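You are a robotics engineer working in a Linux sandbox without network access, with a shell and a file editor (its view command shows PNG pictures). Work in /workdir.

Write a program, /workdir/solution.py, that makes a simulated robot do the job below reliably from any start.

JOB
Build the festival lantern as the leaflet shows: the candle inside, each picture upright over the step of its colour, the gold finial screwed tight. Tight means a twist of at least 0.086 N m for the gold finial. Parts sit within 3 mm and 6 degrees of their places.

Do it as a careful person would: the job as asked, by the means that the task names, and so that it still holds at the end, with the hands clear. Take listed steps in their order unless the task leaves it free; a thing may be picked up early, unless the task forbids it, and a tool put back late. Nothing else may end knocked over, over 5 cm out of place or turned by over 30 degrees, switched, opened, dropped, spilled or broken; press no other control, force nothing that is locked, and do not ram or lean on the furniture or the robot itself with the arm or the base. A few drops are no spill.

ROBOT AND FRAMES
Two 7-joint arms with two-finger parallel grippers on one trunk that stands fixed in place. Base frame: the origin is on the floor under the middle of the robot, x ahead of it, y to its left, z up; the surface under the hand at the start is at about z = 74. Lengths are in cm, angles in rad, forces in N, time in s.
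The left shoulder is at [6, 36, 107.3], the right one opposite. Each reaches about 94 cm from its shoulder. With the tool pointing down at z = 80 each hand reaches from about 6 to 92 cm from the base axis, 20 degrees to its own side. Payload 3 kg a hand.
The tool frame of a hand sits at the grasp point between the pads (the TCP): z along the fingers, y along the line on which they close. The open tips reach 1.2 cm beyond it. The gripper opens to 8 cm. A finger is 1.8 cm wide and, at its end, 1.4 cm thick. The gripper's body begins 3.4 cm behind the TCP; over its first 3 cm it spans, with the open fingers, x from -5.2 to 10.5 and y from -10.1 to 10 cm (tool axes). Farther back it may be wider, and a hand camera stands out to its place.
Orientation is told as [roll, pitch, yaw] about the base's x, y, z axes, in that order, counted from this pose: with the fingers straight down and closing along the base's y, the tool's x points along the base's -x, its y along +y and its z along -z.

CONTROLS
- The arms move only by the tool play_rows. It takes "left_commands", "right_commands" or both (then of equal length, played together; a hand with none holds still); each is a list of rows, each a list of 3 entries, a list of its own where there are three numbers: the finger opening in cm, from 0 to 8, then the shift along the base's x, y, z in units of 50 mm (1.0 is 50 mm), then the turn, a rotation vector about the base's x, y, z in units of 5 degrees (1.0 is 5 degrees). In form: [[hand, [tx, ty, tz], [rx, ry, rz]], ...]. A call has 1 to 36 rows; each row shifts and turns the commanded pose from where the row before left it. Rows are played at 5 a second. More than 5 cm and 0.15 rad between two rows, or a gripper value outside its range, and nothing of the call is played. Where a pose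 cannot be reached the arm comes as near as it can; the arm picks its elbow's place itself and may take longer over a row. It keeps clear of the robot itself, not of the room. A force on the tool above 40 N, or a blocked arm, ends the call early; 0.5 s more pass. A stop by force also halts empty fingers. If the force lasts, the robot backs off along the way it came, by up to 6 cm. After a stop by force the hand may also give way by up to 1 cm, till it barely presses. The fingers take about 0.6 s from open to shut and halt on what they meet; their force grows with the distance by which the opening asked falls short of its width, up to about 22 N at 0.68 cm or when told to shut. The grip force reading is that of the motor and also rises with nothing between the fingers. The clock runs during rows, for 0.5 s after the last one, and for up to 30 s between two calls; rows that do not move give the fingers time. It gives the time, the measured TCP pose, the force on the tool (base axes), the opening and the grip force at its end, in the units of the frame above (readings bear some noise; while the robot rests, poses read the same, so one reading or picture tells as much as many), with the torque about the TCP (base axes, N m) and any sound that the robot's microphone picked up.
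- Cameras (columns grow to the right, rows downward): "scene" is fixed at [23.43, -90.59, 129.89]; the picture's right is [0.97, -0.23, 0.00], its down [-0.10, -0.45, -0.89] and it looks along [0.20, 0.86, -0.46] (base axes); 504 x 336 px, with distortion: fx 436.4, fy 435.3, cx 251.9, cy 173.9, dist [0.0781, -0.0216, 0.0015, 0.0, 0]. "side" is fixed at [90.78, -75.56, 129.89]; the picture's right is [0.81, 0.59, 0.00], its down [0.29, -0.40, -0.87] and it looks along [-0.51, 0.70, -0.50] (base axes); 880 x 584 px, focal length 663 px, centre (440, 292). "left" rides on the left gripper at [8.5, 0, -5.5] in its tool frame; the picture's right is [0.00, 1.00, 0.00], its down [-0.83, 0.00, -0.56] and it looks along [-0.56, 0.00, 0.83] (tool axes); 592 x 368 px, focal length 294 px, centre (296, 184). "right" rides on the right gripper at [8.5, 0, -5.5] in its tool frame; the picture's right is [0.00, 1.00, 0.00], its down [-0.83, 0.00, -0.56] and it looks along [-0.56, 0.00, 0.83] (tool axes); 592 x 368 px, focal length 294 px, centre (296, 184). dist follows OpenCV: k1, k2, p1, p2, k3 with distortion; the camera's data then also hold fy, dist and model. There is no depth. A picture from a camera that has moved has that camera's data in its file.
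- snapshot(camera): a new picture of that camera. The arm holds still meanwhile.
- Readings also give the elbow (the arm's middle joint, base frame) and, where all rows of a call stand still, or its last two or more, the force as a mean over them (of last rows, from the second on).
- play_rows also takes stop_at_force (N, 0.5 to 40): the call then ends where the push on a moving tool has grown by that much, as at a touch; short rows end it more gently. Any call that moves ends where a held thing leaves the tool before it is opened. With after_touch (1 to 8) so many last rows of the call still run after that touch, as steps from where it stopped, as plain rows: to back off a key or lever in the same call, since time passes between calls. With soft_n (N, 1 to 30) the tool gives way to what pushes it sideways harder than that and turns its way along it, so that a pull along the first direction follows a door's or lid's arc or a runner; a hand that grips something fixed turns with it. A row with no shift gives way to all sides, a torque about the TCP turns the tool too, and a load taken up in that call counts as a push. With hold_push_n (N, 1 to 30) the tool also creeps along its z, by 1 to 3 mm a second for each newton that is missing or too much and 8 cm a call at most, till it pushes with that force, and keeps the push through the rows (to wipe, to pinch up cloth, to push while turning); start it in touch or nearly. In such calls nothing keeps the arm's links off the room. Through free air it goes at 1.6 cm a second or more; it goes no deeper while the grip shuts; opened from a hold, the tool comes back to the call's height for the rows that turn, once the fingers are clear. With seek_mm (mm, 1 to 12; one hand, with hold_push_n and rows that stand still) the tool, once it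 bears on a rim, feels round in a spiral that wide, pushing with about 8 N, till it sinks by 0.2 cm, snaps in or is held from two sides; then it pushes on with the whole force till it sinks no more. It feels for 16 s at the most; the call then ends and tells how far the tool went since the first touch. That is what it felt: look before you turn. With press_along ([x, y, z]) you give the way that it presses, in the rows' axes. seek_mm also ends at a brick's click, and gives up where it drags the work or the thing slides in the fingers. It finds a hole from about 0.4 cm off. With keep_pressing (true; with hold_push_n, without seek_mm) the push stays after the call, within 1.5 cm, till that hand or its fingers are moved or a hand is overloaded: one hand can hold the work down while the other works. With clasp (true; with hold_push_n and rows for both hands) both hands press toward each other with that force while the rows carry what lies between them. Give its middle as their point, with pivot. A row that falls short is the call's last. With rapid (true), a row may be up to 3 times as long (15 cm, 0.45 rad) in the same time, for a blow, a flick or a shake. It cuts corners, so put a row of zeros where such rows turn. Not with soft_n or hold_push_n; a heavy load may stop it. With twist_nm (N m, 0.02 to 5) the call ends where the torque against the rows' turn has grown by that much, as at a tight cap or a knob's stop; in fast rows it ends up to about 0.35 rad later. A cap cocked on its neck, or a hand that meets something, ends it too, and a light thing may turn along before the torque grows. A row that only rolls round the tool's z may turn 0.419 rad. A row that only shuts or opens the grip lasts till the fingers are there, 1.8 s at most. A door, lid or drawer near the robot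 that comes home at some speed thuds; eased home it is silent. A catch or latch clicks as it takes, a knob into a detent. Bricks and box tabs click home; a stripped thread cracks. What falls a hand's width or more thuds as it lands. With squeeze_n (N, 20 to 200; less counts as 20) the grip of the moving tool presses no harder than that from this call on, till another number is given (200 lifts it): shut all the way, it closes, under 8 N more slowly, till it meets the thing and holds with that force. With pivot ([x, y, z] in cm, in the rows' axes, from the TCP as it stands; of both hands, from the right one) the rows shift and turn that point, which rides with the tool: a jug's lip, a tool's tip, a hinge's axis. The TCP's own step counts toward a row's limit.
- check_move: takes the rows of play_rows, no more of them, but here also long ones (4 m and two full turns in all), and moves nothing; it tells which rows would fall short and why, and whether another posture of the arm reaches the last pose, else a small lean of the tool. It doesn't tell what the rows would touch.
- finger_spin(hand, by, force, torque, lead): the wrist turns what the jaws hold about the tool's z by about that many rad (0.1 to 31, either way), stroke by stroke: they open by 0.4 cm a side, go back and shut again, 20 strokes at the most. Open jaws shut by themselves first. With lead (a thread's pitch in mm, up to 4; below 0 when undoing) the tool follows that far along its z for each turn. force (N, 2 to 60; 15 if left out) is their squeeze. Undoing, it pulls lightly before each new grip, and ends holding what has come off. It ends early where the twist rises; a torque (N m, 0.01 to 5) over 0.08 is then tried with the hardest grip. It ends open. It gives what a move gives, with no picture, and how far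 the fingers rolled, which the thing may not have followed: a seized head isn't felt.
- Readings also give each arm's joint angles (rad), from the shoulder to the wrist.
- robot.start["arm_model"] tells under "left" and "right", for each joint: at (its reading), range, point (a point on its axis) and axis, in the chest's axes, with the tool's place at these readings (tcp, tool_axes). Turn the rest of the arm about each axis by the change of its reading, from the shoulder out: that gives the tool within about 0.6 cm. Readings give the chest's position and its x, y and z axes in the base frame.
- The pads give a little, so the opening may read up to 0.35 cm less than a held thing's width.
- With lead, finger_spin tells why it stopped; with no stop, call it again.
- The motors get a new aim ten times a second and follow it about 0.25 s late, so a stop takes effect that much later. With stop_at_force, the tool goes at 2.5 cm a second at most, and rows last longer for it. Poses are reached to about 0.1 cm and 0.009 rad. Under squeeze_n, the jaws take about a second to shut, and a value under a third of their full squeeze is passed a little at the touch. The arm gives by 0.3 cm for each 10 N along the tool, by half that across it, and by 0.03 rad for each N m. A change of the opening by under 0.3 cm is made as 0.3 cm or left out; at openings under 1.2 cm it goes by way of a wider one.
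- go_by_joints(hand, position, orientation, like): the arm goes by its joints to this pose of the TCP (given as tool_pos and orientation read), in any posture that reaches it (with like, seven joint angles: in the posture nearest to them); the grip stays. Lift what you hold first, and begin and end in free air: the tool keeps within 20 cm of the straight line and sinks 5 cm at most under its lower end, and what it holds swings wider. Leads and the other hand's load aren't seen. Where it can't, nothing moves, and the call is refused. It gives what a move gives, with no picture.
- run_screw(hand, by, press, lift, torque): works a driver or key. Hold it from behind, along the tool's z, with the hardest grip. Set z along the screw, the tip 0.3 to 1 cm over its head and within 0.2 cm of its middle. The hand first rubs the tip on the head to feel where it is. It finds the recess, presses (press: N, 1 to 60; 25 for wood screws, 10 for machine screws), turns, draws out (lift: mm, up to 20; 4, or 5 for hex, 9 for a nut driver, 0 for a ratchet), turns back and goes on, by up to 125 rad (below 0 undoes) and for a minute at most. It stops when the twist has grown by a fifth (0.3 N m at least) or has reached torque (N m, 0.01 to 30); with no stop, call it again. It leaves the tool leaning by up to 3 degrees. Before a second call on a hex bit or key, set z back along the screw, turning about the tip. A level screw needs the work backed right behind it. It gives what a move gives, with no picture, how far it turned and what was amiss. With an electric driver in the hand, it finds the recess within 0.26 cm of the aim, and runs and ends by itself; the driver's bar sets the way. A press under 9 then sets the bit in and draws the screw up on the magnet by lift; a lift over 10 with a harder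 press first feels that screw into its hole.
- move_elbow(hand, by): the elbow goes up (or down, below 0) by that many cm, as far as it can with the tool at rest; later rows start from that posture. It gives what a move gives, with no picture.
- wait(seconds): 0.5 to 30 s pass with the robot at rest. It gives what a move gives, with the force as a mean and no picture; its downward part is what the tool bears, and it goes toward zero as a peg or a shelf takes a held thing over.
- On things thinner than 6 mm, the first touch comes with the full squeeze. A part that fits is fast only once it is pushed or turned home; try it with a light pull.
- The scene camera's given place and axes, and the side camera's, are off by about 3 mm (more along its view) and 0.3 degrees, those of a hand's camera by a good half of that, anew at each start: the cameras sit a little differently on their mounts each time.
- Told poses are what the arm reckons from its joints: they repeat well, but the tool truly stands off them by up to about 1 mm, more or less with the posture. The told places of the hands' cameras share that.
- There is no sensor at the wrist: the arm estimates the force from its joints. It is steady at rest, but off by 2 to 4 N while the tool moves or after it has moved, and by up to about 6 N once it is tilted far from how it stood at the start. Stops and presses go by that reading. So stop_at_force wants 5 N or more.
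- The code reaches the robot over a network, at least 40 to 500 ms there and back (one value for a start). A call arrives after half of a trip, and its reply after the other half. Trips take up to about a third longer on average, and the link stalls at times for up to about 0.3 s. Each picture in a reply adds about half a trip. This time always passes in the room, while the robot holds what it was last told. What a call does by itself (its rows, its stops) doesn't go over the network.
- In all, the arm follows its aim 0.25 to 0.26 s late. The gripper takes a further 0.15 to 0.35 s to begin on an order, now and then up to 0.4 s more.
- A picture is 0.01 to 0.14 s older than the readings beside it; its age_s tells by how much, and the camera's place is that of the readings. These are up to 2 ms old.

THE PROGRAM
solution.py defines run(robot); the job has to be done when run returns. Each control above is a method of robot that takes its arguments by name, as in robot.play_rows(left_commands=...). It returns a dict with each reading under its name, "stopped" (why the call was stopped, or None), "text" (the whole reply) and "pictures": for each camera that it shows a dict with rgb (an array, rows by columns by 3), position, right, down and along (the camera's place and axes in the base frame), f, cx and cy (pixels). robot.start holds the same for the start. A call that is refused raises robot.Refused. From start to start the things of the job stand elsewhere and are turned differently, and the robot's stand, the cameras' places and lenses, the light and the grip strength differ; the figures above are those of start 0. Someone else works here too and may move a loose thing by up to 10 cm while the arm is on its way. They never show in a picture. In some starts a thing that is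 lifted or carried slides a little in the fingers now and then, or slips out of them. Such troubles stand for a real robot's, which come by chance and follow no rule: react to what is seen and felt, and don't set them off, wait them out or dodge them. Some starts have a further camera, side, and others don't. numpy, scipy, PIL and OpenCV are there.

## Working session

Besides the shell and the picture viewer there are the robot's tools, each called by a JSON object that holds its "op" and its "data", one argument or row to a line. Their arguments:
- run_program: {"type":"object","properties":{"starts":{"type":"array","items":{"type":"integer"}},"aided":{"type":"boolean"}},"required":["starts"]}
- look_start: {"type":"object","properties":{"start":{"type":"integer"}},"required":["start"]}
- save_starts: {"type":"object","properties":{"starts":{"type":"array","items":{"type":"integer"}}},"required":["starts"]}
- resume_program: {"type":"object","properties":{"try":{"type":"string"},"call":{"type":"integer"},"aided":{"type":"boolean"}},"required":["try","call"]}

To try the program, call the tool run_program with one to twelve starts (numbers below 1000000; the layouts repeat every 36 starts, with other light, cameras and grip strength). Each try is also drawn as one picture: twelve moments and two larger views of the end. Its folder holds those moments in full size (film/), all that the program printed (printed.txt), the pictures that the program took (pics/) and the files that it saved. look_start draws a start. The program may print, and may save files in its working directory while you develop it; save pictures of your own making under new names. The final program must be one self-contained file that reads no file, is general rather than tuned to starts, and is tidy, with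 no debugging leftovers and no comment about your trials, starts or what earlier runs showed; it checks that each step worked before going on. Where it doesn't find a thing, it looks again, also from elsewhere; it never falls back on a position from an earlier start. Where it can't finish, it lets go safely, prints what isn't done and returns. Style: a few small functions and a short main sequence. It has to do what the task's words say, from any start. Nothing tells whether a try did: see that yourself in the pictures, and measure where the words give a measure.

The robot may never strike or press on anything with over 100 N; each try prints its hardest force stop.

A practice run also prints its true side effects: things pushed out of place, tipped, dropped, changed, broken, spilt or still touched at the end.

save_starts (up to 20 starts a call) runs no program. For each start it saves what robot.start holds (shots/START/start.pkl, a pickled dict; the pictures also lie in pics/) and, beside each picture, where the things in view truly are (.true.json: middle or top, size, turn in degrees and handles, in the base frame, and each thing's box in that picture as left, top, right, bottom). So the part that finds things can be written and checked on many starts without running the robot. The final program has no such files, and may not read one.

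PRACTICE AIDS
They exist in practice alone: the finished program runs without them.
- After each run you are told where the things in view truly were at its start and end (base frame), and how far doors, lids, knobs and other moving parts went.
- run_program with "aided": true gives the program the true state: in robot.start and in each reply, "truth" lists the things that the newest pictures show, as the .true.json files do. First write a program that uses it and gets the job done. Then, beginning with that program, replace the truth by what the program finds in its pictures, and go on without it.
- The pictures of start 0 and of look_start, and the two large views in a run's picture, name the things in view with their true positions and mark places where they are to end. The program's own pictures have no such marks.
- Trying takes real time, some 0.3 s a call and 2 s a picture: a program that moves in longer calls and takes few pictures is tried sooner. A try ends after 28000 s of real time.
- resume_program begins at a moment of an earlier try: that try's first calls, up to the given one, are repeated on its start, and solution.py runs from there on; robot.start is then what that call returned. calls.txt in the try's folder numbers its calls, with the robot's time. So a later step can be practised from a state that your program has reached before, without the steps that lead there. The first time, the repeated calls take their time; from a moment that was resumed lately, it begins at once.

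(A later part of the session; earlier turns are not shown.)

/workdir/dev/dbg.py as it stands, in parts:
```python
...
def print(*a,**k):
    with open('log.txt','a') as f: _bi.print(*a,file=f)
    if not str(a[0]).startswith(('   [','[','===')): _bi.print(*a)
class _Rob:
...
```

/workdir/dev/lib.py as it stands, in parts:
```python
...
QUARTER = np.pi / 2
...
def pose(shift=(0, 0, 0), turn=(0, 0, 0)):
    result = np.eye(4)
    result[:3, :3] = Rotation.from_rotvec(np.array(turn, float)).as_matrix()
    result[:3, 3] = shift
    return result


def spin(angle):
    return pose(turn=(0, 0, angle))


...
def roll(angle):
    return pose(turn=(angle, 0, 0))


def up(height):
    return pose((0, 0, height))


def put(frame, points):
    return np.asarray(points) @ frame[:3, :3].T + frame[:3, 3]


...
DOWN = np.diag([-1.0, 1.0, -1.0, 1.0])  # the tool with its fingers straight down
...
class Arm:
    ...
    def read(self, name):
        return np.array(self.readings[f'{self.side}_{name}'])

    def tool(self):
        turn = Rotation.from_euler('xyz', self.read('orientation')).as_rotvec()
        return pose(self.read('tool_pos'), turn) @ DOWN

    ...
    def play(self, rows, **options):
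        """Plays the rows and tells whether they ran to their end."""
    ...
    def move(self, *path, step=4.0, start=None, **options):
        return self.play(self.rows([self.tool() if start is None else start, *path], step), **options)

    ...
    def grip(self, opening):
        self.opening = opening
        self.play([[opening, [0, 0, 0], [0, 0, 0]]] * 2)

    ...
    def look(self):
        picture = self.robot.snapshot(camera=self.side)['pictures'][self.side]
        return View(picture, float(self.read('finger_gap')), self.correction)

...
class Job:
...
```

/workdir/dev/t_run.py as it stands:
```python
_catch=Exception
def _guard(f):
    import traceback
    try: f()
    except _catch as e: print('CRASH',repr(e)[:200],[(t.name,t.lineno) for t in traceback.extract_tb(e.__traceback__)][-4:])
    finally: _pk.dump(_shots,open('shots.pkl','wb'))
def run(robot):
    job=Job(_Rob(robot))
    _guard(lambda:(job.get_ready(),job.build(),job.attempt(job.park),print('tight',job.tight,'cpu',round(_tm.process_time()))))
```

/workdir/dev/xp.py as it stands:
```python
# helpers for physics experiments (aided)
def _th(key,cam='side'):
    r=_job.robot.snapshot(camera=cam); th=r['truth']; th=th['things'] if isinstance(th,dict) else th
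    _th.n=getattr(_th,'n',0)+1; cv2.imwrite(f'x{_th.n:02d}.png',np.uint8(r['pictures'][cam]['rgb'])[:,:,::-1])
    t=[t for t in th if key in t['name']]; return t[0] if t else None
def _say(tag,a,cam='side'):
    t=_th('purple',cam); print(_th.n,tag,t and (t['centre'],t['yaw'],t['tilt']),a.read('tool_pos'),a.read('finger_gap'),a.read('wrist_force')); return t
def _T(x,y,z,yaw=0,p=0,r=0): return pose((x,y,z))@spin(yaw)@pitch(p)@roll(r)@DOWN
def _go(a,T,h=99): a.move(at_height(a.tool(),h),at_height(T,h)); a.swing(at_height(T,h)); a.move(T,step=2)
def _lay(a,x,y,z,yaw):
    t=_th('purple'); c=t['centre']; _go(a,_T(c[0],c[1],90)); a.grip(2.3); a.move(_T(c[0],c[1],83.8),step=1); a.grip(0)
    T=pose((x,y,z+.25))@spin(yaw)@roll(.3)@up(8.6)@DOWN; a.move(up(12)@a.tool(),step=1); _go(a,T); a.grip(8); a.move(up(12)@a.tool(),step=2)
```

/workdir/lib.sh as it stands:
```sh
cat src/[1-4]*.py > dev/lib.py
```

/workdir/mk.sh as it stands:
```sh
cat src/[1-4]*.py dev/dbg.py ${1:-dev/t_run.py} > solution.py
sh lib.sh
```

View /workdir/dev/a.png

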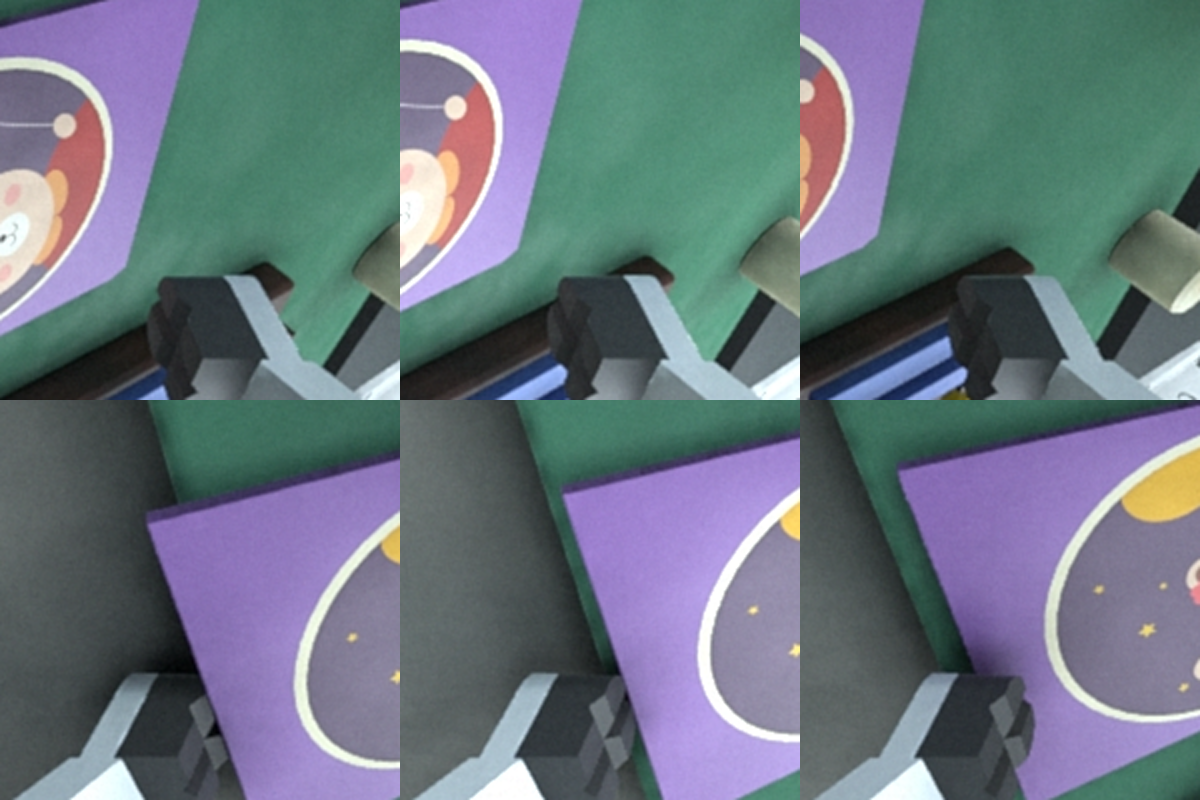

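```bash
cd /workdir && cat > dev/t_a.py <<'EOF'
def run(robot):
    r=_Rob(robot); r.start=dict(robot.start); job=Job(r); L,a=job.arms
    t=_th('purple'); u=np.array([1.,0,0])
    def drag(x,dx,N,z=77.3):
        a.grip(4); _go(a,_T(x,-21,z,QUARTER),84); a.move(up(-1.2)@a.tool(),step=.15,stop_at_force=5); a.play([[4,[0,0,0],[0,0,0]]]*4,hold_push_n=N); f0=a.read('wrist_force')
        a.move(pose((dx,0,0))@a.tool(),step=.4,hold_push_n=N); print('drag',dx,N,f0); t=_say('dragged',a); a.move(up(3)@a.tool()); return t
    drag(44,3,15); drag(47,-3,15); drag(56,-4,15); t=drag(51,3,15)
    for phi in (.45,.33):
        t=drag(t['centre'][0]-2,57.6-t['centre'][0],10); g=3.5
        E=np.array(t['centre'])+(5.25,0,-.1)
        R0=spin(-QUARTER)@roll(-phi)@DOWN; c=put(R0,(0,g/2,1.24)); R0=R0@spin(np.pi); at=lambda p:pose(p-c)@R0; y=put(spin(-QUARTER)@roll(-phi)@DOWN,(0,1,0))
        a.grip(g); _go(a,at(np.r_[(E+u)[:2],76]),84); s=a.look().tool; a.move(up(-2.2)@s,start=s,step=.1,stop_at_force=5); s=a.look().tool
        a.move(up(.03)@s,pose((-1.4,0,.03))@s,start=s,step=.3); s=a.look().tool
        for g2 in (2.8,2.2,1.7,1.3,0.9):
            s2=pose(y*(g-max(g2,1.3))/2)@s; a.move(s2,start=a.look().tool,step=.2); a.grip(g2)
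        _say('pinched',a,'right'); a.move(pose((-.2,0,1))@a.tool(),step=.15); _say('up1',a,'right'); a.grip(0); a.move(pose((-.5,0,2))@a.tool(),step=.2); t=_say('up3',a,'right')
        if t['tilt']<86: a.move(pose((-3,0,5))@a.tool(),step=.4); _say('up8',a,'right'); break
        a.grip(4); a.move(up(4)@a.tool())
EOF
cat dev/xp.py dev/t_a.py > dev/t_b.py; sh mk.sh dev/t_b.py
```

```text
(no output)
```

{"op": "resume_program", "data": {
  "try": "035_start33",
  "call": 57,
  "aided": true
}}

```text
start 33: the program ran to its end; ended at 226 s after 119 calls; force stops 1, the hardest at 40 N; side effects: none; picture: runs/038_start33/film.png
truly, at the start (base frame, cm): lantern plinth middle [48.6, -7.3, 76.4], turned -91.0 degrees; battery candle middle [29.3, -6.8, 77.8], turned 78.0 degrees; lantern post middle [34.1, 25.4, 81.4], turned -91.0 degrees; lantern post middle [34.0, 19.4, 81.4], turned -91.0 degrees; lantern post middle [33.9, 13.4, 81.4], turned -91.0 degrees; lantern post middle [33.8, 7.4, 81.4], turned -91.0 degrees; yellow picture panel middle [32.4, -23.1, 80.4], turned -1.0 degrees; blue picture panel middle [32.3, -28.7, 80.4], turned -1.0 degrees; orange picture panel middle [32.2, -34.2, 80.4], turned -1.0 degrees; purple picture panel middle [32.1, -39.8, 80.4], turned -1.0 degrees; top frame middle [49.5, 9.4, 79.3], turned -97.0 degrees; large roof middle [52.3, -37.2, 76.7], turned 24.0 degrees; small roof middle [42.3, 30.8, 76.4], turned 9.0 degrees; gold finial middle [23.7, -30.0, 76.2], turned -50.0 degrees; lantern leaflet middle [72.4, 13.3, 87.3], turned -92.0 degrees; green craft board middle [42.6, -7.2, 75.3], turned -91.0 degrees
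truly, at the end (base frame, cm): lantern plinth middle [48.6, -5.3, 76.4], turned -93.0 degrees; battery candle middle [29.3, -6.8, 77.8], turned 78.0 degrees; lantern post middle [34.1, 25.4, 81.4], turned -91.0 degrees; lantern post middle [34.0, 19.4, 81.4], turned -91.0 degrees; lantern post middle [33.9, 13.4, 81.4], turned -91.0 degrees; lantern post middle [33.8, 7.4, 81.4], turned -91.0 degrees; yellow picture panel middle [32.4, -23.0, 80.4], turned -1.0 degrees; blue picture panel middle [32.3, -28.6, 80.4], turned -1.0 degrees; orange picture panel middle [32.2, -34.2, 80.4], turned -1.0 degrees; purple picture panel middle [57.9, -20.6, 75.3], turned 89.0 degrees; top frame middle [49.5, 9.4, 79.3], turned -97.0 degrees; large roof middle [52.3, -37.2, 76.7], turned 24.0 degrees; small roof middle [42.3, 30.8, 76.4], turned 9.0 degrees; gold finial middle [23.7, -29.9, 76.2], turned -48.0 degrees; green craft board middle [42.6, -7.2, 75.3], turned -91.0 degrees; lantern leaflet middle [72.4, 13.3, 87.3], turned -92.0 degrees
drag 3 15 [-3.8 -5.1 15.3]
2 dragged ([56.4, -20.9, 75.3], 90.0, 90) [ 47.01 -20.93  76.45] 3.98 [-2.8 -1.2  8. ]
drag -3 15 [-4.5 -2.2 15.2]
3 dragged ([56.4, -20.9, 75.3], 90.0, 90) [ 44.61 -20.98  76.46] 3.79 [12.7 -2.7 12.5]
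drag -4 15 [-5.5 -3.8 14.6]
4 dragged ([52.9, -20.8, 75.3], 90.0, 90) [ 52.61 -20.88  76.72] 3.86 [ 8.8 -0.6 14.8]
drag 3 15 [-5.9 -2.  13.7]
5 dragged ([55.8, -20.7, 75.3], 90.0, 90) [ 54.   -20.88  76.71] 3.93 [-8.7  0.2 13.5]
drag 1.8000000000000043 10 [-5.4 -0.1 10.6]
6 dragged ([55.8, -20.7, 75.3], 90.0, 90) [ 53.95 -21.    76.75] 3.95 [-1.6 -0.8  1.4]
7 pinched ([55.6, -20.7, 75.8], 90.0, 97) [ 60.75 -20.64  76.26] 1.11 [-1.5 -2.9  9.7]
8 up1 ([54.9, -20.7, 75.3], 89.0, 90) [ 60.24 -20.66  76.78] 0.9 [-3.7  0.7 -0.9]
9 up3 ([54.6, -20.7, 75.3], 89.0, 90) [ 59.74 -20.75  78.7 ] 0.0 [-5.  -2.3 -1.7]
drag 3.0 10 [-5.  -1.9 12. ]
10 dragged ([57.4, -20.6, 75.3], 89.0, 90) [ 55.58 -20.95  76.74] 3.98 [-8.4  0.   8. ]
11 pinched ([58.0, -20.6, 75.8], 89.0, 109) [ 62.08 -20.6   75.94] 0.99 [-3.6  0.   5.3]
12 up1 ([57.9, -20.6, 75.6], 89.0, 99) [ 61.82 -20.58  76.68] 0.97 [-2.7 -1.7 -1.3]
13 up3 ([57.9, -20.6, 75.3], 89.0, 90) [ 61.25 -20.64  78.63] 0.0 [-1.5 -2.  -0.6]
```

```bash
cd /workdir; ls; wc -l src/*.py dev/*.py; cat mk.sh res.sh lib.sh
```

```text
dev
lib.sh
log.txt
mk.sh
pics
res.sh
runs
shots
solution.py
src
src_030
src_033
start0
   284 src/1_geometry.py
   271 src/2_vision.py
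   153 src/3_arm.py
   491 src/4_job.py
    33 dev/base.py
    13 dev/cams.py
    97 dev/dbg.py
    59 dev/dims.py
    35 dev/dims2.py
    27 dev/dims3.py
   118 dev/e1.py
   105 dev/e2.py
    12 dev/ed.py
    11 dev/fake.py
     6 dev/hd.py
    13 dev/inhand.py
  1199 dev/lib.py
    11 dev/m.py
    11 dev/mont.py
    19 dev/off.py
    19 dev/pancrop.py
    26 dev/resurvey.py
    31 dev/sh.py
    77 dev/simu.py
    21 dev/summ.py
    18 dev/t1.py
     8 dev/t2.py
    30 dev/t3.py
    17 dev/t4.py
    29 dev/t5.py
     9 dev/t6.py
     5 dev/t7.py
    18 dev/t_a.py
    30 dev/t_b.py
    14 dev/t_res.py
     9 dev/t_run.py
     9 dev/t_survey.py
    12 dev/tv.py
   122 dev/vis.py
    31 dev/x.py
    12 dev/xp.py
    14 dev/z.py
  3529 total
cat src/[1-4]*.py dev/dbg.py ${1:-dev/t_run.py} > solution.py
sh lib.sh
# res.sh run ckpt [tail]: builds a dev program that resumes from a checkpoint
sh lib.sh
cat src/[1-4]*.py dev/dbg.py > solution.py
python - "$1" "$2" >> solution.py <<'PY'
import sys,glob,base64
f=glob.glob(f'runs/{sys.argv[1]}*')[0]+f'/ck{int(sys.argv[2]):04d}.pkl'
am=glob.glob('shots/0/start.pkl')[0]
print(f"_CK={base64.b64encode(open(f,'rb').read())!r}")
PY
cat ${3:-dev/t_res.py} >> solution.py
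cat src/[1-4]*.py > dev/lib.py
```

```bash
cd /workdir; cat src/1_geometry.py src/2_vision.py
```

```text
"""Builds the festival lantern with two arms, guided by the cameras on the hands.

Lengths are in cm and angles in rad. A pose is a 4 x 4 matrix; a part's own
frame has its origin under its middle and z up.
"""
from collections import Counter
from copy import copy
from dataclasses import dataclass
from functools import cache
from itertools import cycle, product

import cv2
import numpy as np
from numpy.linalg import inv, norm
from scipy.optimize import least_squares
from scipy.spatial import ConvexHull
from scipy.spatial.transform import Rotation

TABLE, BOARD, RACK = 74.0, 75.2, 76.7  # heights of their tops
QUARTER = np.pi / 2
ROUND = 12  # so many turns are tried for a round part


class Setback(Exception):
    """A step did not work out; the job may look again and retry."""


# ---------------------------------------------------------------- geometry

def pose(shift=(0, 0, 0), turn=(0, 0, 0)):
    result = np.eye(4)
    result[:3, :3] = Rotation.from_rotvec(np.array(turn, float)).as_matrix()
    result[:3, 3] = shift
    return result


def spin(angle):
    return pose(turn=(0, 0, angle))


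def pitch(angle):
    return pose(turn=(0, angle, 0))


def roll(angle):
    return pose(turn=(angle, 0, 0))


def up(height):
    return pose((0, 0, height))


def put(frame, points):
    return np.asarray(points) @ frame[:3, :3].T + frame[:3, 3]


def turn_of(frame):
    return Rotation.from_matrix(frame[:3, :3]).as_rotvec()


def tilt_of(frame):
    return np.arccos(np.clip(frame[2, 2], -1, 1))


def lean_and_yaw(frame):
    """Splits a rotation into a turn about the vertical and a lean after it."""
    hinge = np.cross((0, 0, 1), frame[:3, 2])
    lean = hinge / (norm(hinge) + 1e-12) * tilt_of(frame)
    level = pose(turn=-lean) @ frame
    return lean, np.arctan2(level[1, 0], level[0, 0])


def wrap(angle, period=2 * np.pi):
    return (angle + period / 2) % period - period / 2


def box(colour, xs, ys, zs):
    return [(colour, np.array(list(product(xs, ys, zs)), float))]


def lathe(colour, *profile, sides=24):
    angles = (np.arange(sides) + 0.5) * 2 * np.pi / sides
    return [(colour, np.array([(r * np.cos(a), r * np.sin(a), z)
                               for r, z in profile for a in angles]))]


def pyramid(colour, *profile):
    return lathe(colour, *[(half * np.sqrt(2), z) for half, z in profile], sides=4)


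def moved(frame, solids):
    return [(colour, put(frame, corners)) for colour, corners in solids]


def around(solids, count=4):
    return sum((moved(spin(k * 2 * np.pi / count), solids) for k in range(count)), [])


def tube(colour, inner, outer, zs):
    return around(box(colour, (inner, outer), (-outer, outer), zs))


class Shape:
    """Coloured convex solids with points along the edges of the sharp ones."""

    def __init__(self, sharp, rounded=(), fewest=1):
        self.sharp, self.rounded = sharp, rounded
        self.solids = solids = [*sharp, *rounded]
        hulls = [ConvexHull(corners) for _, corners in solids]
        self.colours = np.array([colour for colour, _ in solids])
        self.planes = [np.unique(hull.equations.round(6), axis=0) for hull in hulls]
        self.corners = np.vstack([corners for _, corners in solids])
        self.low, self.high = self.corners.min(0), self.corners.max(0)
        self.middle = (self.low + self.high) / 2
        samples = [(*sample, hull.points.mean(0), [k] * 3)
                   for k, hull in enumerate(hulls[:len(sharp)]) for sample in self.along_edges(hull, fewest)]
        samples = np.array(samples)
        samples = samples[self.on_surface(samples)].transpose(1, 0, 2)
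        self.points, self.tangents, self.face_a, self.face_b, self.centres, owners = samples
        self.hues = self.colours[owners[:, 0].astype(int)]

    @staticmethod
    def along_edges(hull, fewest):
        for i, neighbours in enumerate(hull.neighbors):
            for j in neighbours[neighbours > i]:
                a, b = hull.equations[[i, j], :3]
                if a @ b < 0.9999:
                    p, q = hull.points[np.intersect1d(hull.simplices[i], hull.simplices[j])]
                    count = max(fewest, round(5 * np.sqrt(norm(q - p))))
                    for k in range(count):
                        yield p + (q - p) * (k + 0.5) / count, (q - p) / norm(q - p), a, b

    def on_surface(self, samples):
        """Tells which edge points are not on a seam between solids of one colour."""
        points, _, a, b, _, owners = samples.transpose(1, 0, 2)
        owners = owners[:, 0].astype(int)
        free = np.ones(len(points), bool)
        for k, planes in enumerate(self.planes):
            kin = (self.colours[owners] == self.colours[k]) & (owners != k)
            for way in (a + b, a - b, b - a):
                free &= ~kin | (((points + 0.01 * way) @ planes[:, :3].T + planes[:, 3]).max(1) > 0)
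        return free

    def hides(self, eye, points, hues=None):
        """Tells which points lie behind the shape, or behind solids of their own hue."""
        rays = eye - points
        lengths = norm(rays, axis=1)
        off_line = norm(np.cross(rays, eye - self.middle), axis=1) / lengths
        near = off_line < norm(self.high - self.middle)
        hidden = np.zeros(len(points), bool)
        for colour, planes in zip(self.colours, self.planes):
            k = np.flatnonzero(near if hues is None else near & (hues == colour))
            if len(k):
                rate = rays[k] @ planes[:, :3].T + 1e-12
                crossing = -(points[k] @ planes[:, :3].T + planes[:, 3] + 0.005) / rate
                enter = np.where(rate < 0, crossing, 0).max(1).clip(0)
                leave = np.where(rate > 0, crossing, 1).min(1).clip(None, 1)
                hidden[k] |= (leave - enter) * lengths[k] > 0.01
        return hidden

    def edges_facing(self, eye, creases):
        """Gives the points on the solids' outlines, and on their creases if asked."""
        rays = (eye - self.points) / norm(eye - self.points, axis=1, keepdims=True)
        a, b = (rays * self.face_a).sum(1), (rays * self.face_b).sum(1)
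        sharp = (self.face_a * self.face_b).sum(1) < 0.85
        return np.flatnonzero((a * b < 0) | ((np.minimum(a, b) > 0.1) & sharp & creases))


# ---------------------------------------------------------------- the kit

SIDES = ('yellow', 'blue', 'orange', 'purple')  # the steps, anticlockwise from the plinth's -y
FLOOR, SILL, POST_LENGTH, EAVES = 1.4, 2.4, 12.4, 14.3


def plinth_shape():
    sockets = around(moved(pose((5, 5, 0)), tube('brown', 1.065, 1.4, (FLOOR, SILL))))
    ring = around(box('gold', (2.055, 2.3), (-0.3, 0.3), (FLOOR, 1.9)), 24)
    steps = [moved(spin(k * QUARTER), box(colour, (-3.6, 3.6), (-5.6, -4.4), (FLOOR, SILL))
                   + box(colour, (-3, 3), (-7.1, -5.6), (FLOOR, 1.9)))
             for k, colour in enumerate(SIDES)]
    return Shape(sum(steps, sockets + ring), pyramid('brown', (7.5, 0), (7.5, FLOOR)))


def post_shape():
    return Shape(pyramid('red', (0.5, 0), (0.5, POST_LENGTH))
                 + around(box('red', (0.225, 0.89), (0.225, 0.89), (0, POST_LENGTH))))


def panel_shape(colour):
    profile = ((4.15, 0), (4.4, 0.5), (4.4, 10.5))
    corners = [(side * x, y, z) for side, y, (x, z) in product((-1, 1), (-0.15, 0.15), profile)]
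    return Shape([(colour, np.array(corners))], fewest=10)


def frame_shape():
    return Shape(around(box('red', (3.5, 6.5), (3.5, 6.5), (0, 0.75)))
                 + pyramid('red', (6.48, 0.8), (6.48, 1.28)) + pyramid('red', (1.08, 1.28), (1.08, 6.98))
                 + lathe('gold', (0.3, 6.98), (0.3, 8.1), sides=12),
                 around(box('gold', (6, 6.45), (-3.5, 3.5), (0, 0.75))))


def roof_shape(half, height):
    slopes = around([('blue', np.array([(x, side * x, z) for side in (-1, 1) for x, z in
                                        ((half - 0.6, 0.1), (1.75, 0.1), (1.75, height - 1.1))]))])
    return Shape(tube('blue', 1.15, half, (0, 0.35)) + tube('blue', 1.15, 1.8, (0.35, height)), slopes)


def candle_shape():
    return Shape(lathe('cream', (1.8, 0), (1.9, 0.1), (1.9, 3.4), (1.7, 3.6))
                 + lathe('gold', (0.25, 3.6), (0.45, 4.2), (0.12, 5.35), sides=12))


def finial_shape():
    return Shape(lathe('gold', (1.7, 0), (1.7, 0.3)) + lathe('gold', (1.25, 0.3), (1.25, 1.3), (0.68, 1.75))
                 + lathe('gold', (0.66, 1.75), (0.87, 2.2), (0.72, 2.65), (0.15, 3.2)))


@dataclass(eq=False)
class Part:
    """A piece of the kit."""
    name: str
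    shape: Shape
    turns: int = 1  # in how many turns about its axis it looks the same
    seat: np.ndarray = None  # its pose in the finished lantern, in the plinth's frame
    width: float = 0  # between the fingers
    grip: float = 0  # the height at which the TCP holds it
    depth: float = 0  # how far it goes down from the first contact to its seat
    slide: float = 0  # the last bit of the way, which it slides by itself
    thread: float = 0  # the last bit of the way, which it is screwed down
    tilts: tuple = ()  # at which it may come to rest besides upright
    waists: tuple = ()  # the heights at which it may be taken when it lies
    racked: bool = False
    covers: bool = False  # in the fingers it hides its seat from the camera
    rests_on: tuple = ()
    pose: np.ndarray = None
    home: np.ndarray = None  # where it was first taken
    seated: bool = False

    def hides(self, eye, points, hues=None):
        back = inv(self.pose)
        return self.shape.hides(put(back, eye), put(back, points), hues)

    def corners(self):
        return put(self.pose, self.shape.corners)

    def middle(self):
        return put(self.pose, self.shape.middle)

    def lies(self):
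        return tilt_of(self.pose) > 0.8

    def resting(self, stance, floor):
        """Gives the pose in which the part, turned as stance, rests on a floor with its middle over the origin."""
        stance = stance @ pose(-self.shape.middle)
        return up(floor - put(stance, self.shape.corners)[:, 2].min()) @ stance


@cache
def joined(*parts):
    """Gives the shape that these parts make when they are in their seats."""
    return Shape(sum((moved(part.seat, part.shape.sharp) for part in parts), []),
                 sum((moved(part.seat, part.shape.rounded) for part in parts), []))


def make_kit():
    """Gives the plinth and the other parts in the leaflet's order."""
    plinth = Part('plinth', plinth_shape(), seat=np.eye(4))
    candle = Part('candle', candle_shape(), ROUND, up(FLOOR + 0.15), width=3.8, grip=2.8, depth=0.4,
                  tilts=(0.45, QUARTER), waists=(1.9,))
    posts = [Part('post', post_shape(), 4, spin(k * QUARTER) @ pose((5, -5, FLOOR)), width=1.8, grip=11.5, depth=1.0,
                  tilts=(0.45, 0.9, 1.33, QUARTER), waists=(8.9, 10.8), racked=True) for k in range(4)]
    panels = [Part(f'{colour} panel', panel_shape(colour), 2, spin(k * QUARTER) @ pose((0, -5, SILL)),
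                   width=0.3, grip=8.6, depth=11.4, tilts=(0.1, 0.5, 1.0, 1.35, QUARTER), racked=True,
                   rests_on=(posts[k - 1], posts[k])) for k, colour in enumerate(SIDES)]
    frame = Part('top frame', frame_shape(), 4, up(FLOOR + POST_LENGTH - 0.8), width=2.2, grip=6.0, depth=0.8,
                 tilts=(0.15,), covers=True, rests_on=posts)
    large = Part('large roof', roof_shape(7.8, 3.0), 4, up(EAVES), width=3.6, grip=3.1, depth=6.9, slide=0.45,
                 tilts=(0.15,), covers=True, rests_on=[frame])
    small = Part('small roof', roof_shape(4.6, 2.8), 4, up(EAVES + 3), width=3.6, grip=2.8, depth=3.9,
                 tilts=(0.2,), covers=True, rests_on=[frame])
    finial = Part('finial', finial_shape(), ROUND, up(EAVES + 5.8), width=2.5, grip=1.7, depth=1.1, thread=0.5,
                  tilts=(0.45, 1.94), waists=(0.15,), rests_on=[frame])
    yellow, blue, orange, purple = panels
    return plinth, [candle, *posts, purple, orange, blue, yellow, frame, large, small, finial]


# ---------------------------------------------------------------- seeing

DOWN = np.diag([-1.0, 1.0, -1.0, 1.0])  # the tool with its fingers straight down
MOUNT = np.array([[0, -0.8271, -0.5621, 8.5], [1, 0, 0, 0], [0, -0.5621, 0.8271, -5.5], [0, 0, 0, 1]])
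COLOURS = {  # hue and its spread in degrees, range of saturation, least brightness
    'red': (3, 17, 0.37, 1, 0.08), 'orange': (28, 10, 0.45, 1, 0.2), 'gold': (45, 15, 0.42, 1, 0.12),
    'yellow': (56, 12, 0.4, 1, 0.2), 'blue': (217, 20, 0.3, 1, 0.1), 'purple': (272, 24, 0.25, 1, 0.12),
    'cream': (65, 42, 0.085, 0.4, 0.3), 'green': (152, 22, 0.25, 1, 0.1)}
BOARD_TINT = np.array([0.62, 1, 0.82])


def colour_masks(image):
    hue, saturation, value = cv2.split(cv2.cvtColor(cv2.GaussianBlur(image, (0, 0), 0.7) / 255, cv2.COLOR_RGB2HSV))
    return {name: np.float32((abs(wrap(hue - mean, 360)) < spread) & (saturation > pale)
                             & (saturation <= rich) & (value > dark))
            for name, (mean, spread, pale, rich, dark) in COLOURS.items()}


def without_cast(image):
    """Balances the colours on the green board, where enough of it shows."""
    board = image[colour_masks(image)['green'] > 0] + 1
    if len(board) < 3000:
        return image
    return image * np.float32(np.clip(BOARD_TINT / np.median(board / board[:, 1:2], axis=0), 0.88, 1.12))


def finger_solids(gap):
    tip = box('finger', (-0.95, 0.95), (gap / 2 - 0.05, gap / 2 + 1.6), (-0.7, 1.05))[0][1]
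    root = box('finger', (-1.25, 1.25), (gap / 2 + 0.6, gap / 2 + 2.9), (-3.4, -2.2))[0][1]
    return around([('finger', tip), ('finger', np.vstack([tip[tip[:, 2] < 0], root]))], 2)


class View:
    """A picture from a hand, with the camera's pose and a mask for each colour."""

    def __init__(self, picture, gap, correction):
        axes = np.column_stack([picture[key] for key in ('right', 'down', 'along')])
        self.told = pose(picture['position'], Rotation.from_matrix(axes).as_rotvec())
        self.camera = self.told @ correction
        self.tool = self.told @ inv(MOUNT)
        self.focal = picture['f']
        self.centre = np.array([picture['cx'], picture['cy']]) - 0.5
        self.image = np.asarray(picture['rgb'], np.float32)
        self.masks = colour_masks(without_cast(self.image))
        self.clear = np.zeros(self.image.shape[:2], np.float32)
        self.clear[3:-3, 3:-3] = 1
        self.blank(self.clear, [put(self.tool, corners) for _, corners in finger_solids(gap)])

    def blank(self, mask, solids, margin=1):
        for corners in solids:
            outline = cv2.convexHull(np.int32(self.project(corners).round()))
            cv2.fillConvexPoly(mask, outline, 0)
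            cv2.polylines(mask, [outline], True, 0, margin)

    def without(self, parts):
        """Gives the view with the colours of these parts rubbed out."""
        view = copy(self)
        view.masks = {hue: mask.copy() for hue, mask in self.masks.items()}
        for part in parts:
            for hue in set(part.shape.colours) & set(COLOURS):
                solids = [put(part.pose, corners) for colour, corners in part.shape.solids if colour == hue]
                for mask in {'gold': ('gold', 'yellow'), 'yellow': ('gold', 'yellow')}.get(hue, [hue]):
                    view.blank(view.masks[mask], solids, 5)
        return view

    def project(self, points):
        return self.pixels_of(put(inv(self.camera), points))

    def pixels_of(self, local):
        return local[..., :2] / np.maximum(local[..., 2:], 0.5) * self.focal + self.centre

    def far_points(self, pixels):
        return put(self.camera, np.insert((pixels - self.centre) / self.focal, 2, 1, axis=-1) * 100)


def sample(image, pixels):
    return cv2.remap(image, np.float32(pixels), None, cv2.INTER_LINEAR, borderMode=cv2.BORDER_REPLICATE)


def visible_edges(view, part, scene, creases):
    """Gives a part's edge points that show in a view, their pixels and their outward normals."""
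    shape, eye = part.shape, view.camera[:3, 3]
    index = shape.edges_facing(put(inv(part.pose), eye), creases)
    points = put(part.pose, shape.points[index])
    pixels = view.project(points)
    along = view.project(points + 0.01 * shape.tangents[index] @ part.pose[:3, :3].T) - pixels
    normals = along[:, ::-1] * (1, -1) / (norm(along, axis=1, keepdims=True) + 1e-12)
    outward = pixels - view.project(put(part.pose, shape.centres[index]))
    normals *= np.sign((normals * outward).sum(1, keepdims=True))
    shows = sample(view.clear, pixels[None])[0] > 0.99
    if part.racked and tilt_of(part.pose) < 0.3:
        shows &= points[:, 2] > RACK
    for thing in {part, *scene}:
        shows[shows] = ~thing.hides(eye, points[shows])
        if not creases:
            beside = view.far_points(pixels[shows] + 2.5 * normals[shows])
            shows[shows] = ~thing.hides(eye, beside, shape.hues[index[shows]])
    if not creases:
        shows &= np.isin(shape.hues[index], list(COLOURS))
    return index[shows], pixels[shows], normals[shows]


def nearest_edges(view, part, scene, stage):
    """Looks across each edge for where the part's colour ends, or else for a step in the picture.

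    Gives the edge points, their normals, and the places found along these (NaN for none),
    both scaled so that a miss of 1 is the stage's whole reach.
    """
    by_colour, width, reach = stage
    reach = max(reach, min(30, width * view.focal / norm(part.middle() - view.camera[:3, 3])))
    index, pixels, normals = visible_edges(view, part, scene, not by_colour)
    if not len(index):
        return np.zeros((0, 3)), normals, np.zeros(0)
    steps = np.arange(-reach - 1.5, reach + 1.6, 0.5)
    lines = pixels[:, None] + steps[:, None] * normals[:, None]
    if by_colour:
        hues = part.shape.hues[index]
        profile = sum(sample(view.masks[hue], lines) * (hues == hue)[:, None] for hue in set(hues))
        slope, least = profile[:, :-3] - profile[:, 3:], 0.5
    else:
        along = normals[:, None, ::-1] * (1, -1)
        profile = sum(sample(view.image, lines + k * along) for k in (-1.2, 0, 1.2)) / 3
        slope, least = norm(profile[:, 3:] - profile[:, :-3], axis=2), 8
    before, at, after = slope[:, :-2], slope[:, 1:-1], slope[:, 2:]
    peaks = (at >= before) & (at > after) & (at > least) & (at > 0.25 * at.max(1, keepdims=True))
    peaks &= sample(view.clear, lines)[:, 2:-3] > 0.99
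    offsets = steps[1:-4] + 0.75 + 0.25 * (before - after) / np.minimum(before - 2 * at + after, -1e-6)
    offsets = np.where(peaks, offsets, np.inf)
    best = offsets[np.arange(len(index)), abs(offsets).argmin(1)]
    places = np.where(np.isfinite(best), best + (pixels * normals).sum(1), np.nan)
    return part.shape.points[index], normals / reach, places / reach


def misses(views, edges, frame, swell=0):
    """Gives how far each edge point is off if its part stands at frame and shows swell pixels too wide."""
    return np.concatenate([(view.project(put(frame, points)) * normals).sum(1) + swell * norm(normals, axis=1) - places
                           for view, (points, normals, places) in zip(views, edges)])


def settle(errors_of, change):
    """Finds the change, in units of its spread, that best removes the errors, outliers aside."""
    def residuals(change):
        errors = 4 * errors_of(change)
        errors = errors[np.isfinite(errors)]
        return np.r_[np.sign(errors) * np.sqrt(np.log1p(errors ** 2) * min(1, 100 / (len(errors) + 1))), change]

    return least_squares(residuals, change, method='lm', ftol=1e-4).x


OUTLINE = ((True, 0.9, 8), (True, 0.5, 5), (True, 0.25, 3.5))  # by colour, reach in cm, least reach in pixels
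CREASES = ((False, 0.9, 8), (False, 0.4, 5))
DETAIL = ((False, 0, 4), (False, 0, 2.5), (False, 0, 1.5))


def fit(part, views, scene, spread, stages=OUTLINE + DETAIL, expected=None, pivot=None):
    """Moves a part onto its edges in the views.

    spread tells how far it may be from its expected pose, along its axes and turned about the pivot.
    """
    expected = part.pose if expected is None else expected
    about = expected @ (pose(part.shape.middle) if pivot is None else pivot)
    local, change = inv(about) @ expected, np.zeros(7)

    def placed(change):
        return about @ pose(*(change[:6] * spread).reshape(2, 3)) @ local

    for stage in stages:
        edges = [nearest_edges(view, part, scene, stage) for view in views]
        change = settle(lambda change: misses(views, edges, placed(change), 0.3 * change[6]), change)
        part.pose = placed(change)


def outline_match(part, views, scene, stage=(True, 0.16, 3)):
    """Gives the share of the part's outline that shows where it should, and how long that outline is."""
    edges = [nearest_edges(view, part, scene, stage) for view in views]
    errors = misses(views, edges, part.pose)
    return (abs(errors) < 0.75).sum() / (len(errors) + 5), len(errors)


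def find_correction(view, gap):
    """Works out from the outer edges of the dark finger pads how the camera truly sits on its hand."""
    grey = np.log(cv2.GaussianBlur(view.image.mean(2), (0, 0), 0.7) + 5)
    edge = np.vstack([np.linspace((0.84, 0.935, -0.39), (0.84, 0.935, 0.73), 12),
                      np.linspace((0.63, 0.825, -0.56), (-0.69, 0.825, -0.56), 12)]) + (0, gap / 2, 0)
    points = put(inv(MOUNT), np.vstack([edge, edge * (1, -1, 1)]))
    outward, best = np.sign(points[:, :1]) * (1.2, 0), np.zeros(3)
    for step in (0.045, 0.006):
        shifts = best + step * np.mgrid[-15:16, -15:16, -15:16].reshape(3, -1).T
        pixels = view.pixels_of(points - shifts[:, None])
        best = shifts[(sample(grey, pixels + outward) - sample(grey, pixels - outward)).sum(1).argmax()]
    return pose(best)


def probes(shape, count=40):
    """Gives points just inside a shape and points beside it, their hues, and +1 or -1 for which."""
    random = np.random.default_rng(0)
    index = random.choice(np.flatnonzero(np.isin(shape.hues, list(COLOURS))), count)
    inside = shape.points[index] + np.clip(0.5 * (shape.centres - shape.points)[index], -0.4, 0.4)
    ways = random.normal(size=(count, 2))
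    beside = np.c_[ways / abs(ways / (shape.high[:2] + 0.9)).max(1, keepdims=True), inside[:, 2]]
    return np.stack([inside, beside], 1).reshape(-1, 3), shape.hues[index].repeat(2), np.tile([1, -1], count)


def colour_match(views, places, points, hues, signs):
    """Tells for each place how well the probes' colours show if the probes are shifted there."""
    total, seen = 0, 1 + len(points) / 4
    for view in views:
        pixels = view.project(places[:, None] + points)
        clear = sample(view.clear, pixels)
        seen = seen + clear.sum(1) / 2
        for hue in set(hues):
            k = hues == hue
            total = total + (sample(view.masks[hue], pixels[:, k]) * clear[:, k]) @ signs[k]
    return total / seen


def likely_poses(part, views, stances, places, count):
    """Gives the few distinct poses at which the part's colours show best."""
    points, hues, signs = probes(part.shape)
    ranked = []
    for stance in stances:
        turned = put(stance, points)
        rough = colour_match(views, places, turned[:12], hues[:12], signs[:12])
        short_list = places[np.argsort(-rough)[:400]]
        scores = colour_match(views, short_list, turned, hues, signs)
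        ranked += [(scores[k], pose(short_list[k]) @ stance) for k in np.argsort(-scores)[:30]]
    poses = []
    for _, frame in sorted(ranked, key=lambda entry: -entry[0]):
        if len(poses) < count and all(norm((frame - other)[:3]) > 1.2 for other in poses):
            poses.append(frame)
    return poses


def stances_of(part, upset):
    """Gives the ways in which a part stands on the board, or if it is upset, those in which it leans or lies."""
    count = 1 if part.turns == ROUND else 24 // part.turns
    upright = [up(BOARD) @ spin(k * np.pi / 12) for k in range(count)]
    if not upset:
        return upright
    yaws = np.arange(0, 6.2, np.pi / (6 if part.turns == ROUND else 12))
    floors = (BOARD, TABLE) if part.turns == ROUND else (BOARD - 0.3,)
    return [up(TABLE - BOARD) @ stance for stance in upright] + [
        part.resting(spin(yaw) @ roll(tilt), floor) for yaw, tilt, floor in product(yaws, part.tilts, floors)]


def spread_of(slack, upset):
    """Gives how far a loose part may be off a guess that is good to about slack."""
    return np.array([slack, slack, 0.7, 0.2, 0.2, 0.2] if upset else [slack, slack, 0.07, 0.004, 0.004, 0.2])


def search(part, views, scene, near=None):
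    """Finds a part near a point, or anywhere on the table, and gives how well it matches (0 to 2)."""
    step = 1.0 if part.shape.high[:2].min() > 2 else 0.5
    places = np.mgrid[16:88:step, -52:54:step, :1].reshape(3, -1).T
    if near is not None:
        places = places[norm((places - near)[:, :2], axis=1) < 12]
    rest = [view.without(other for other in scene if other is not part) for view in views]
    points, hues, signs = probes(part.shape)
    results, known = [], [] if part.pose is None else [part.pose]
    for upset in (False, True):
        for part.pose in known + likely_poses(part, rest, stances_of(part, upset), places, 6 if upset else 3):
            fit(part, rest, scene, spread_of(1, upset), OUTLINE + OUTLINE[-1:])
            colours = colour_match(rest, np.zeros((1, 3)), put(part.pose, points), hues, signs)[0]
            results.append((outline_match(part, rest, scene)[0] + colours - 0.05 * upset, part.pose, upset))
        score, part.pose, upset = max(results, key=lambda result: result[0])
        if score > 1.25 and near is None and part.turns != ROUND:
            break
    fit(part, views, scene, spread_of(0.2, upset), DETAIL)
    return score
```

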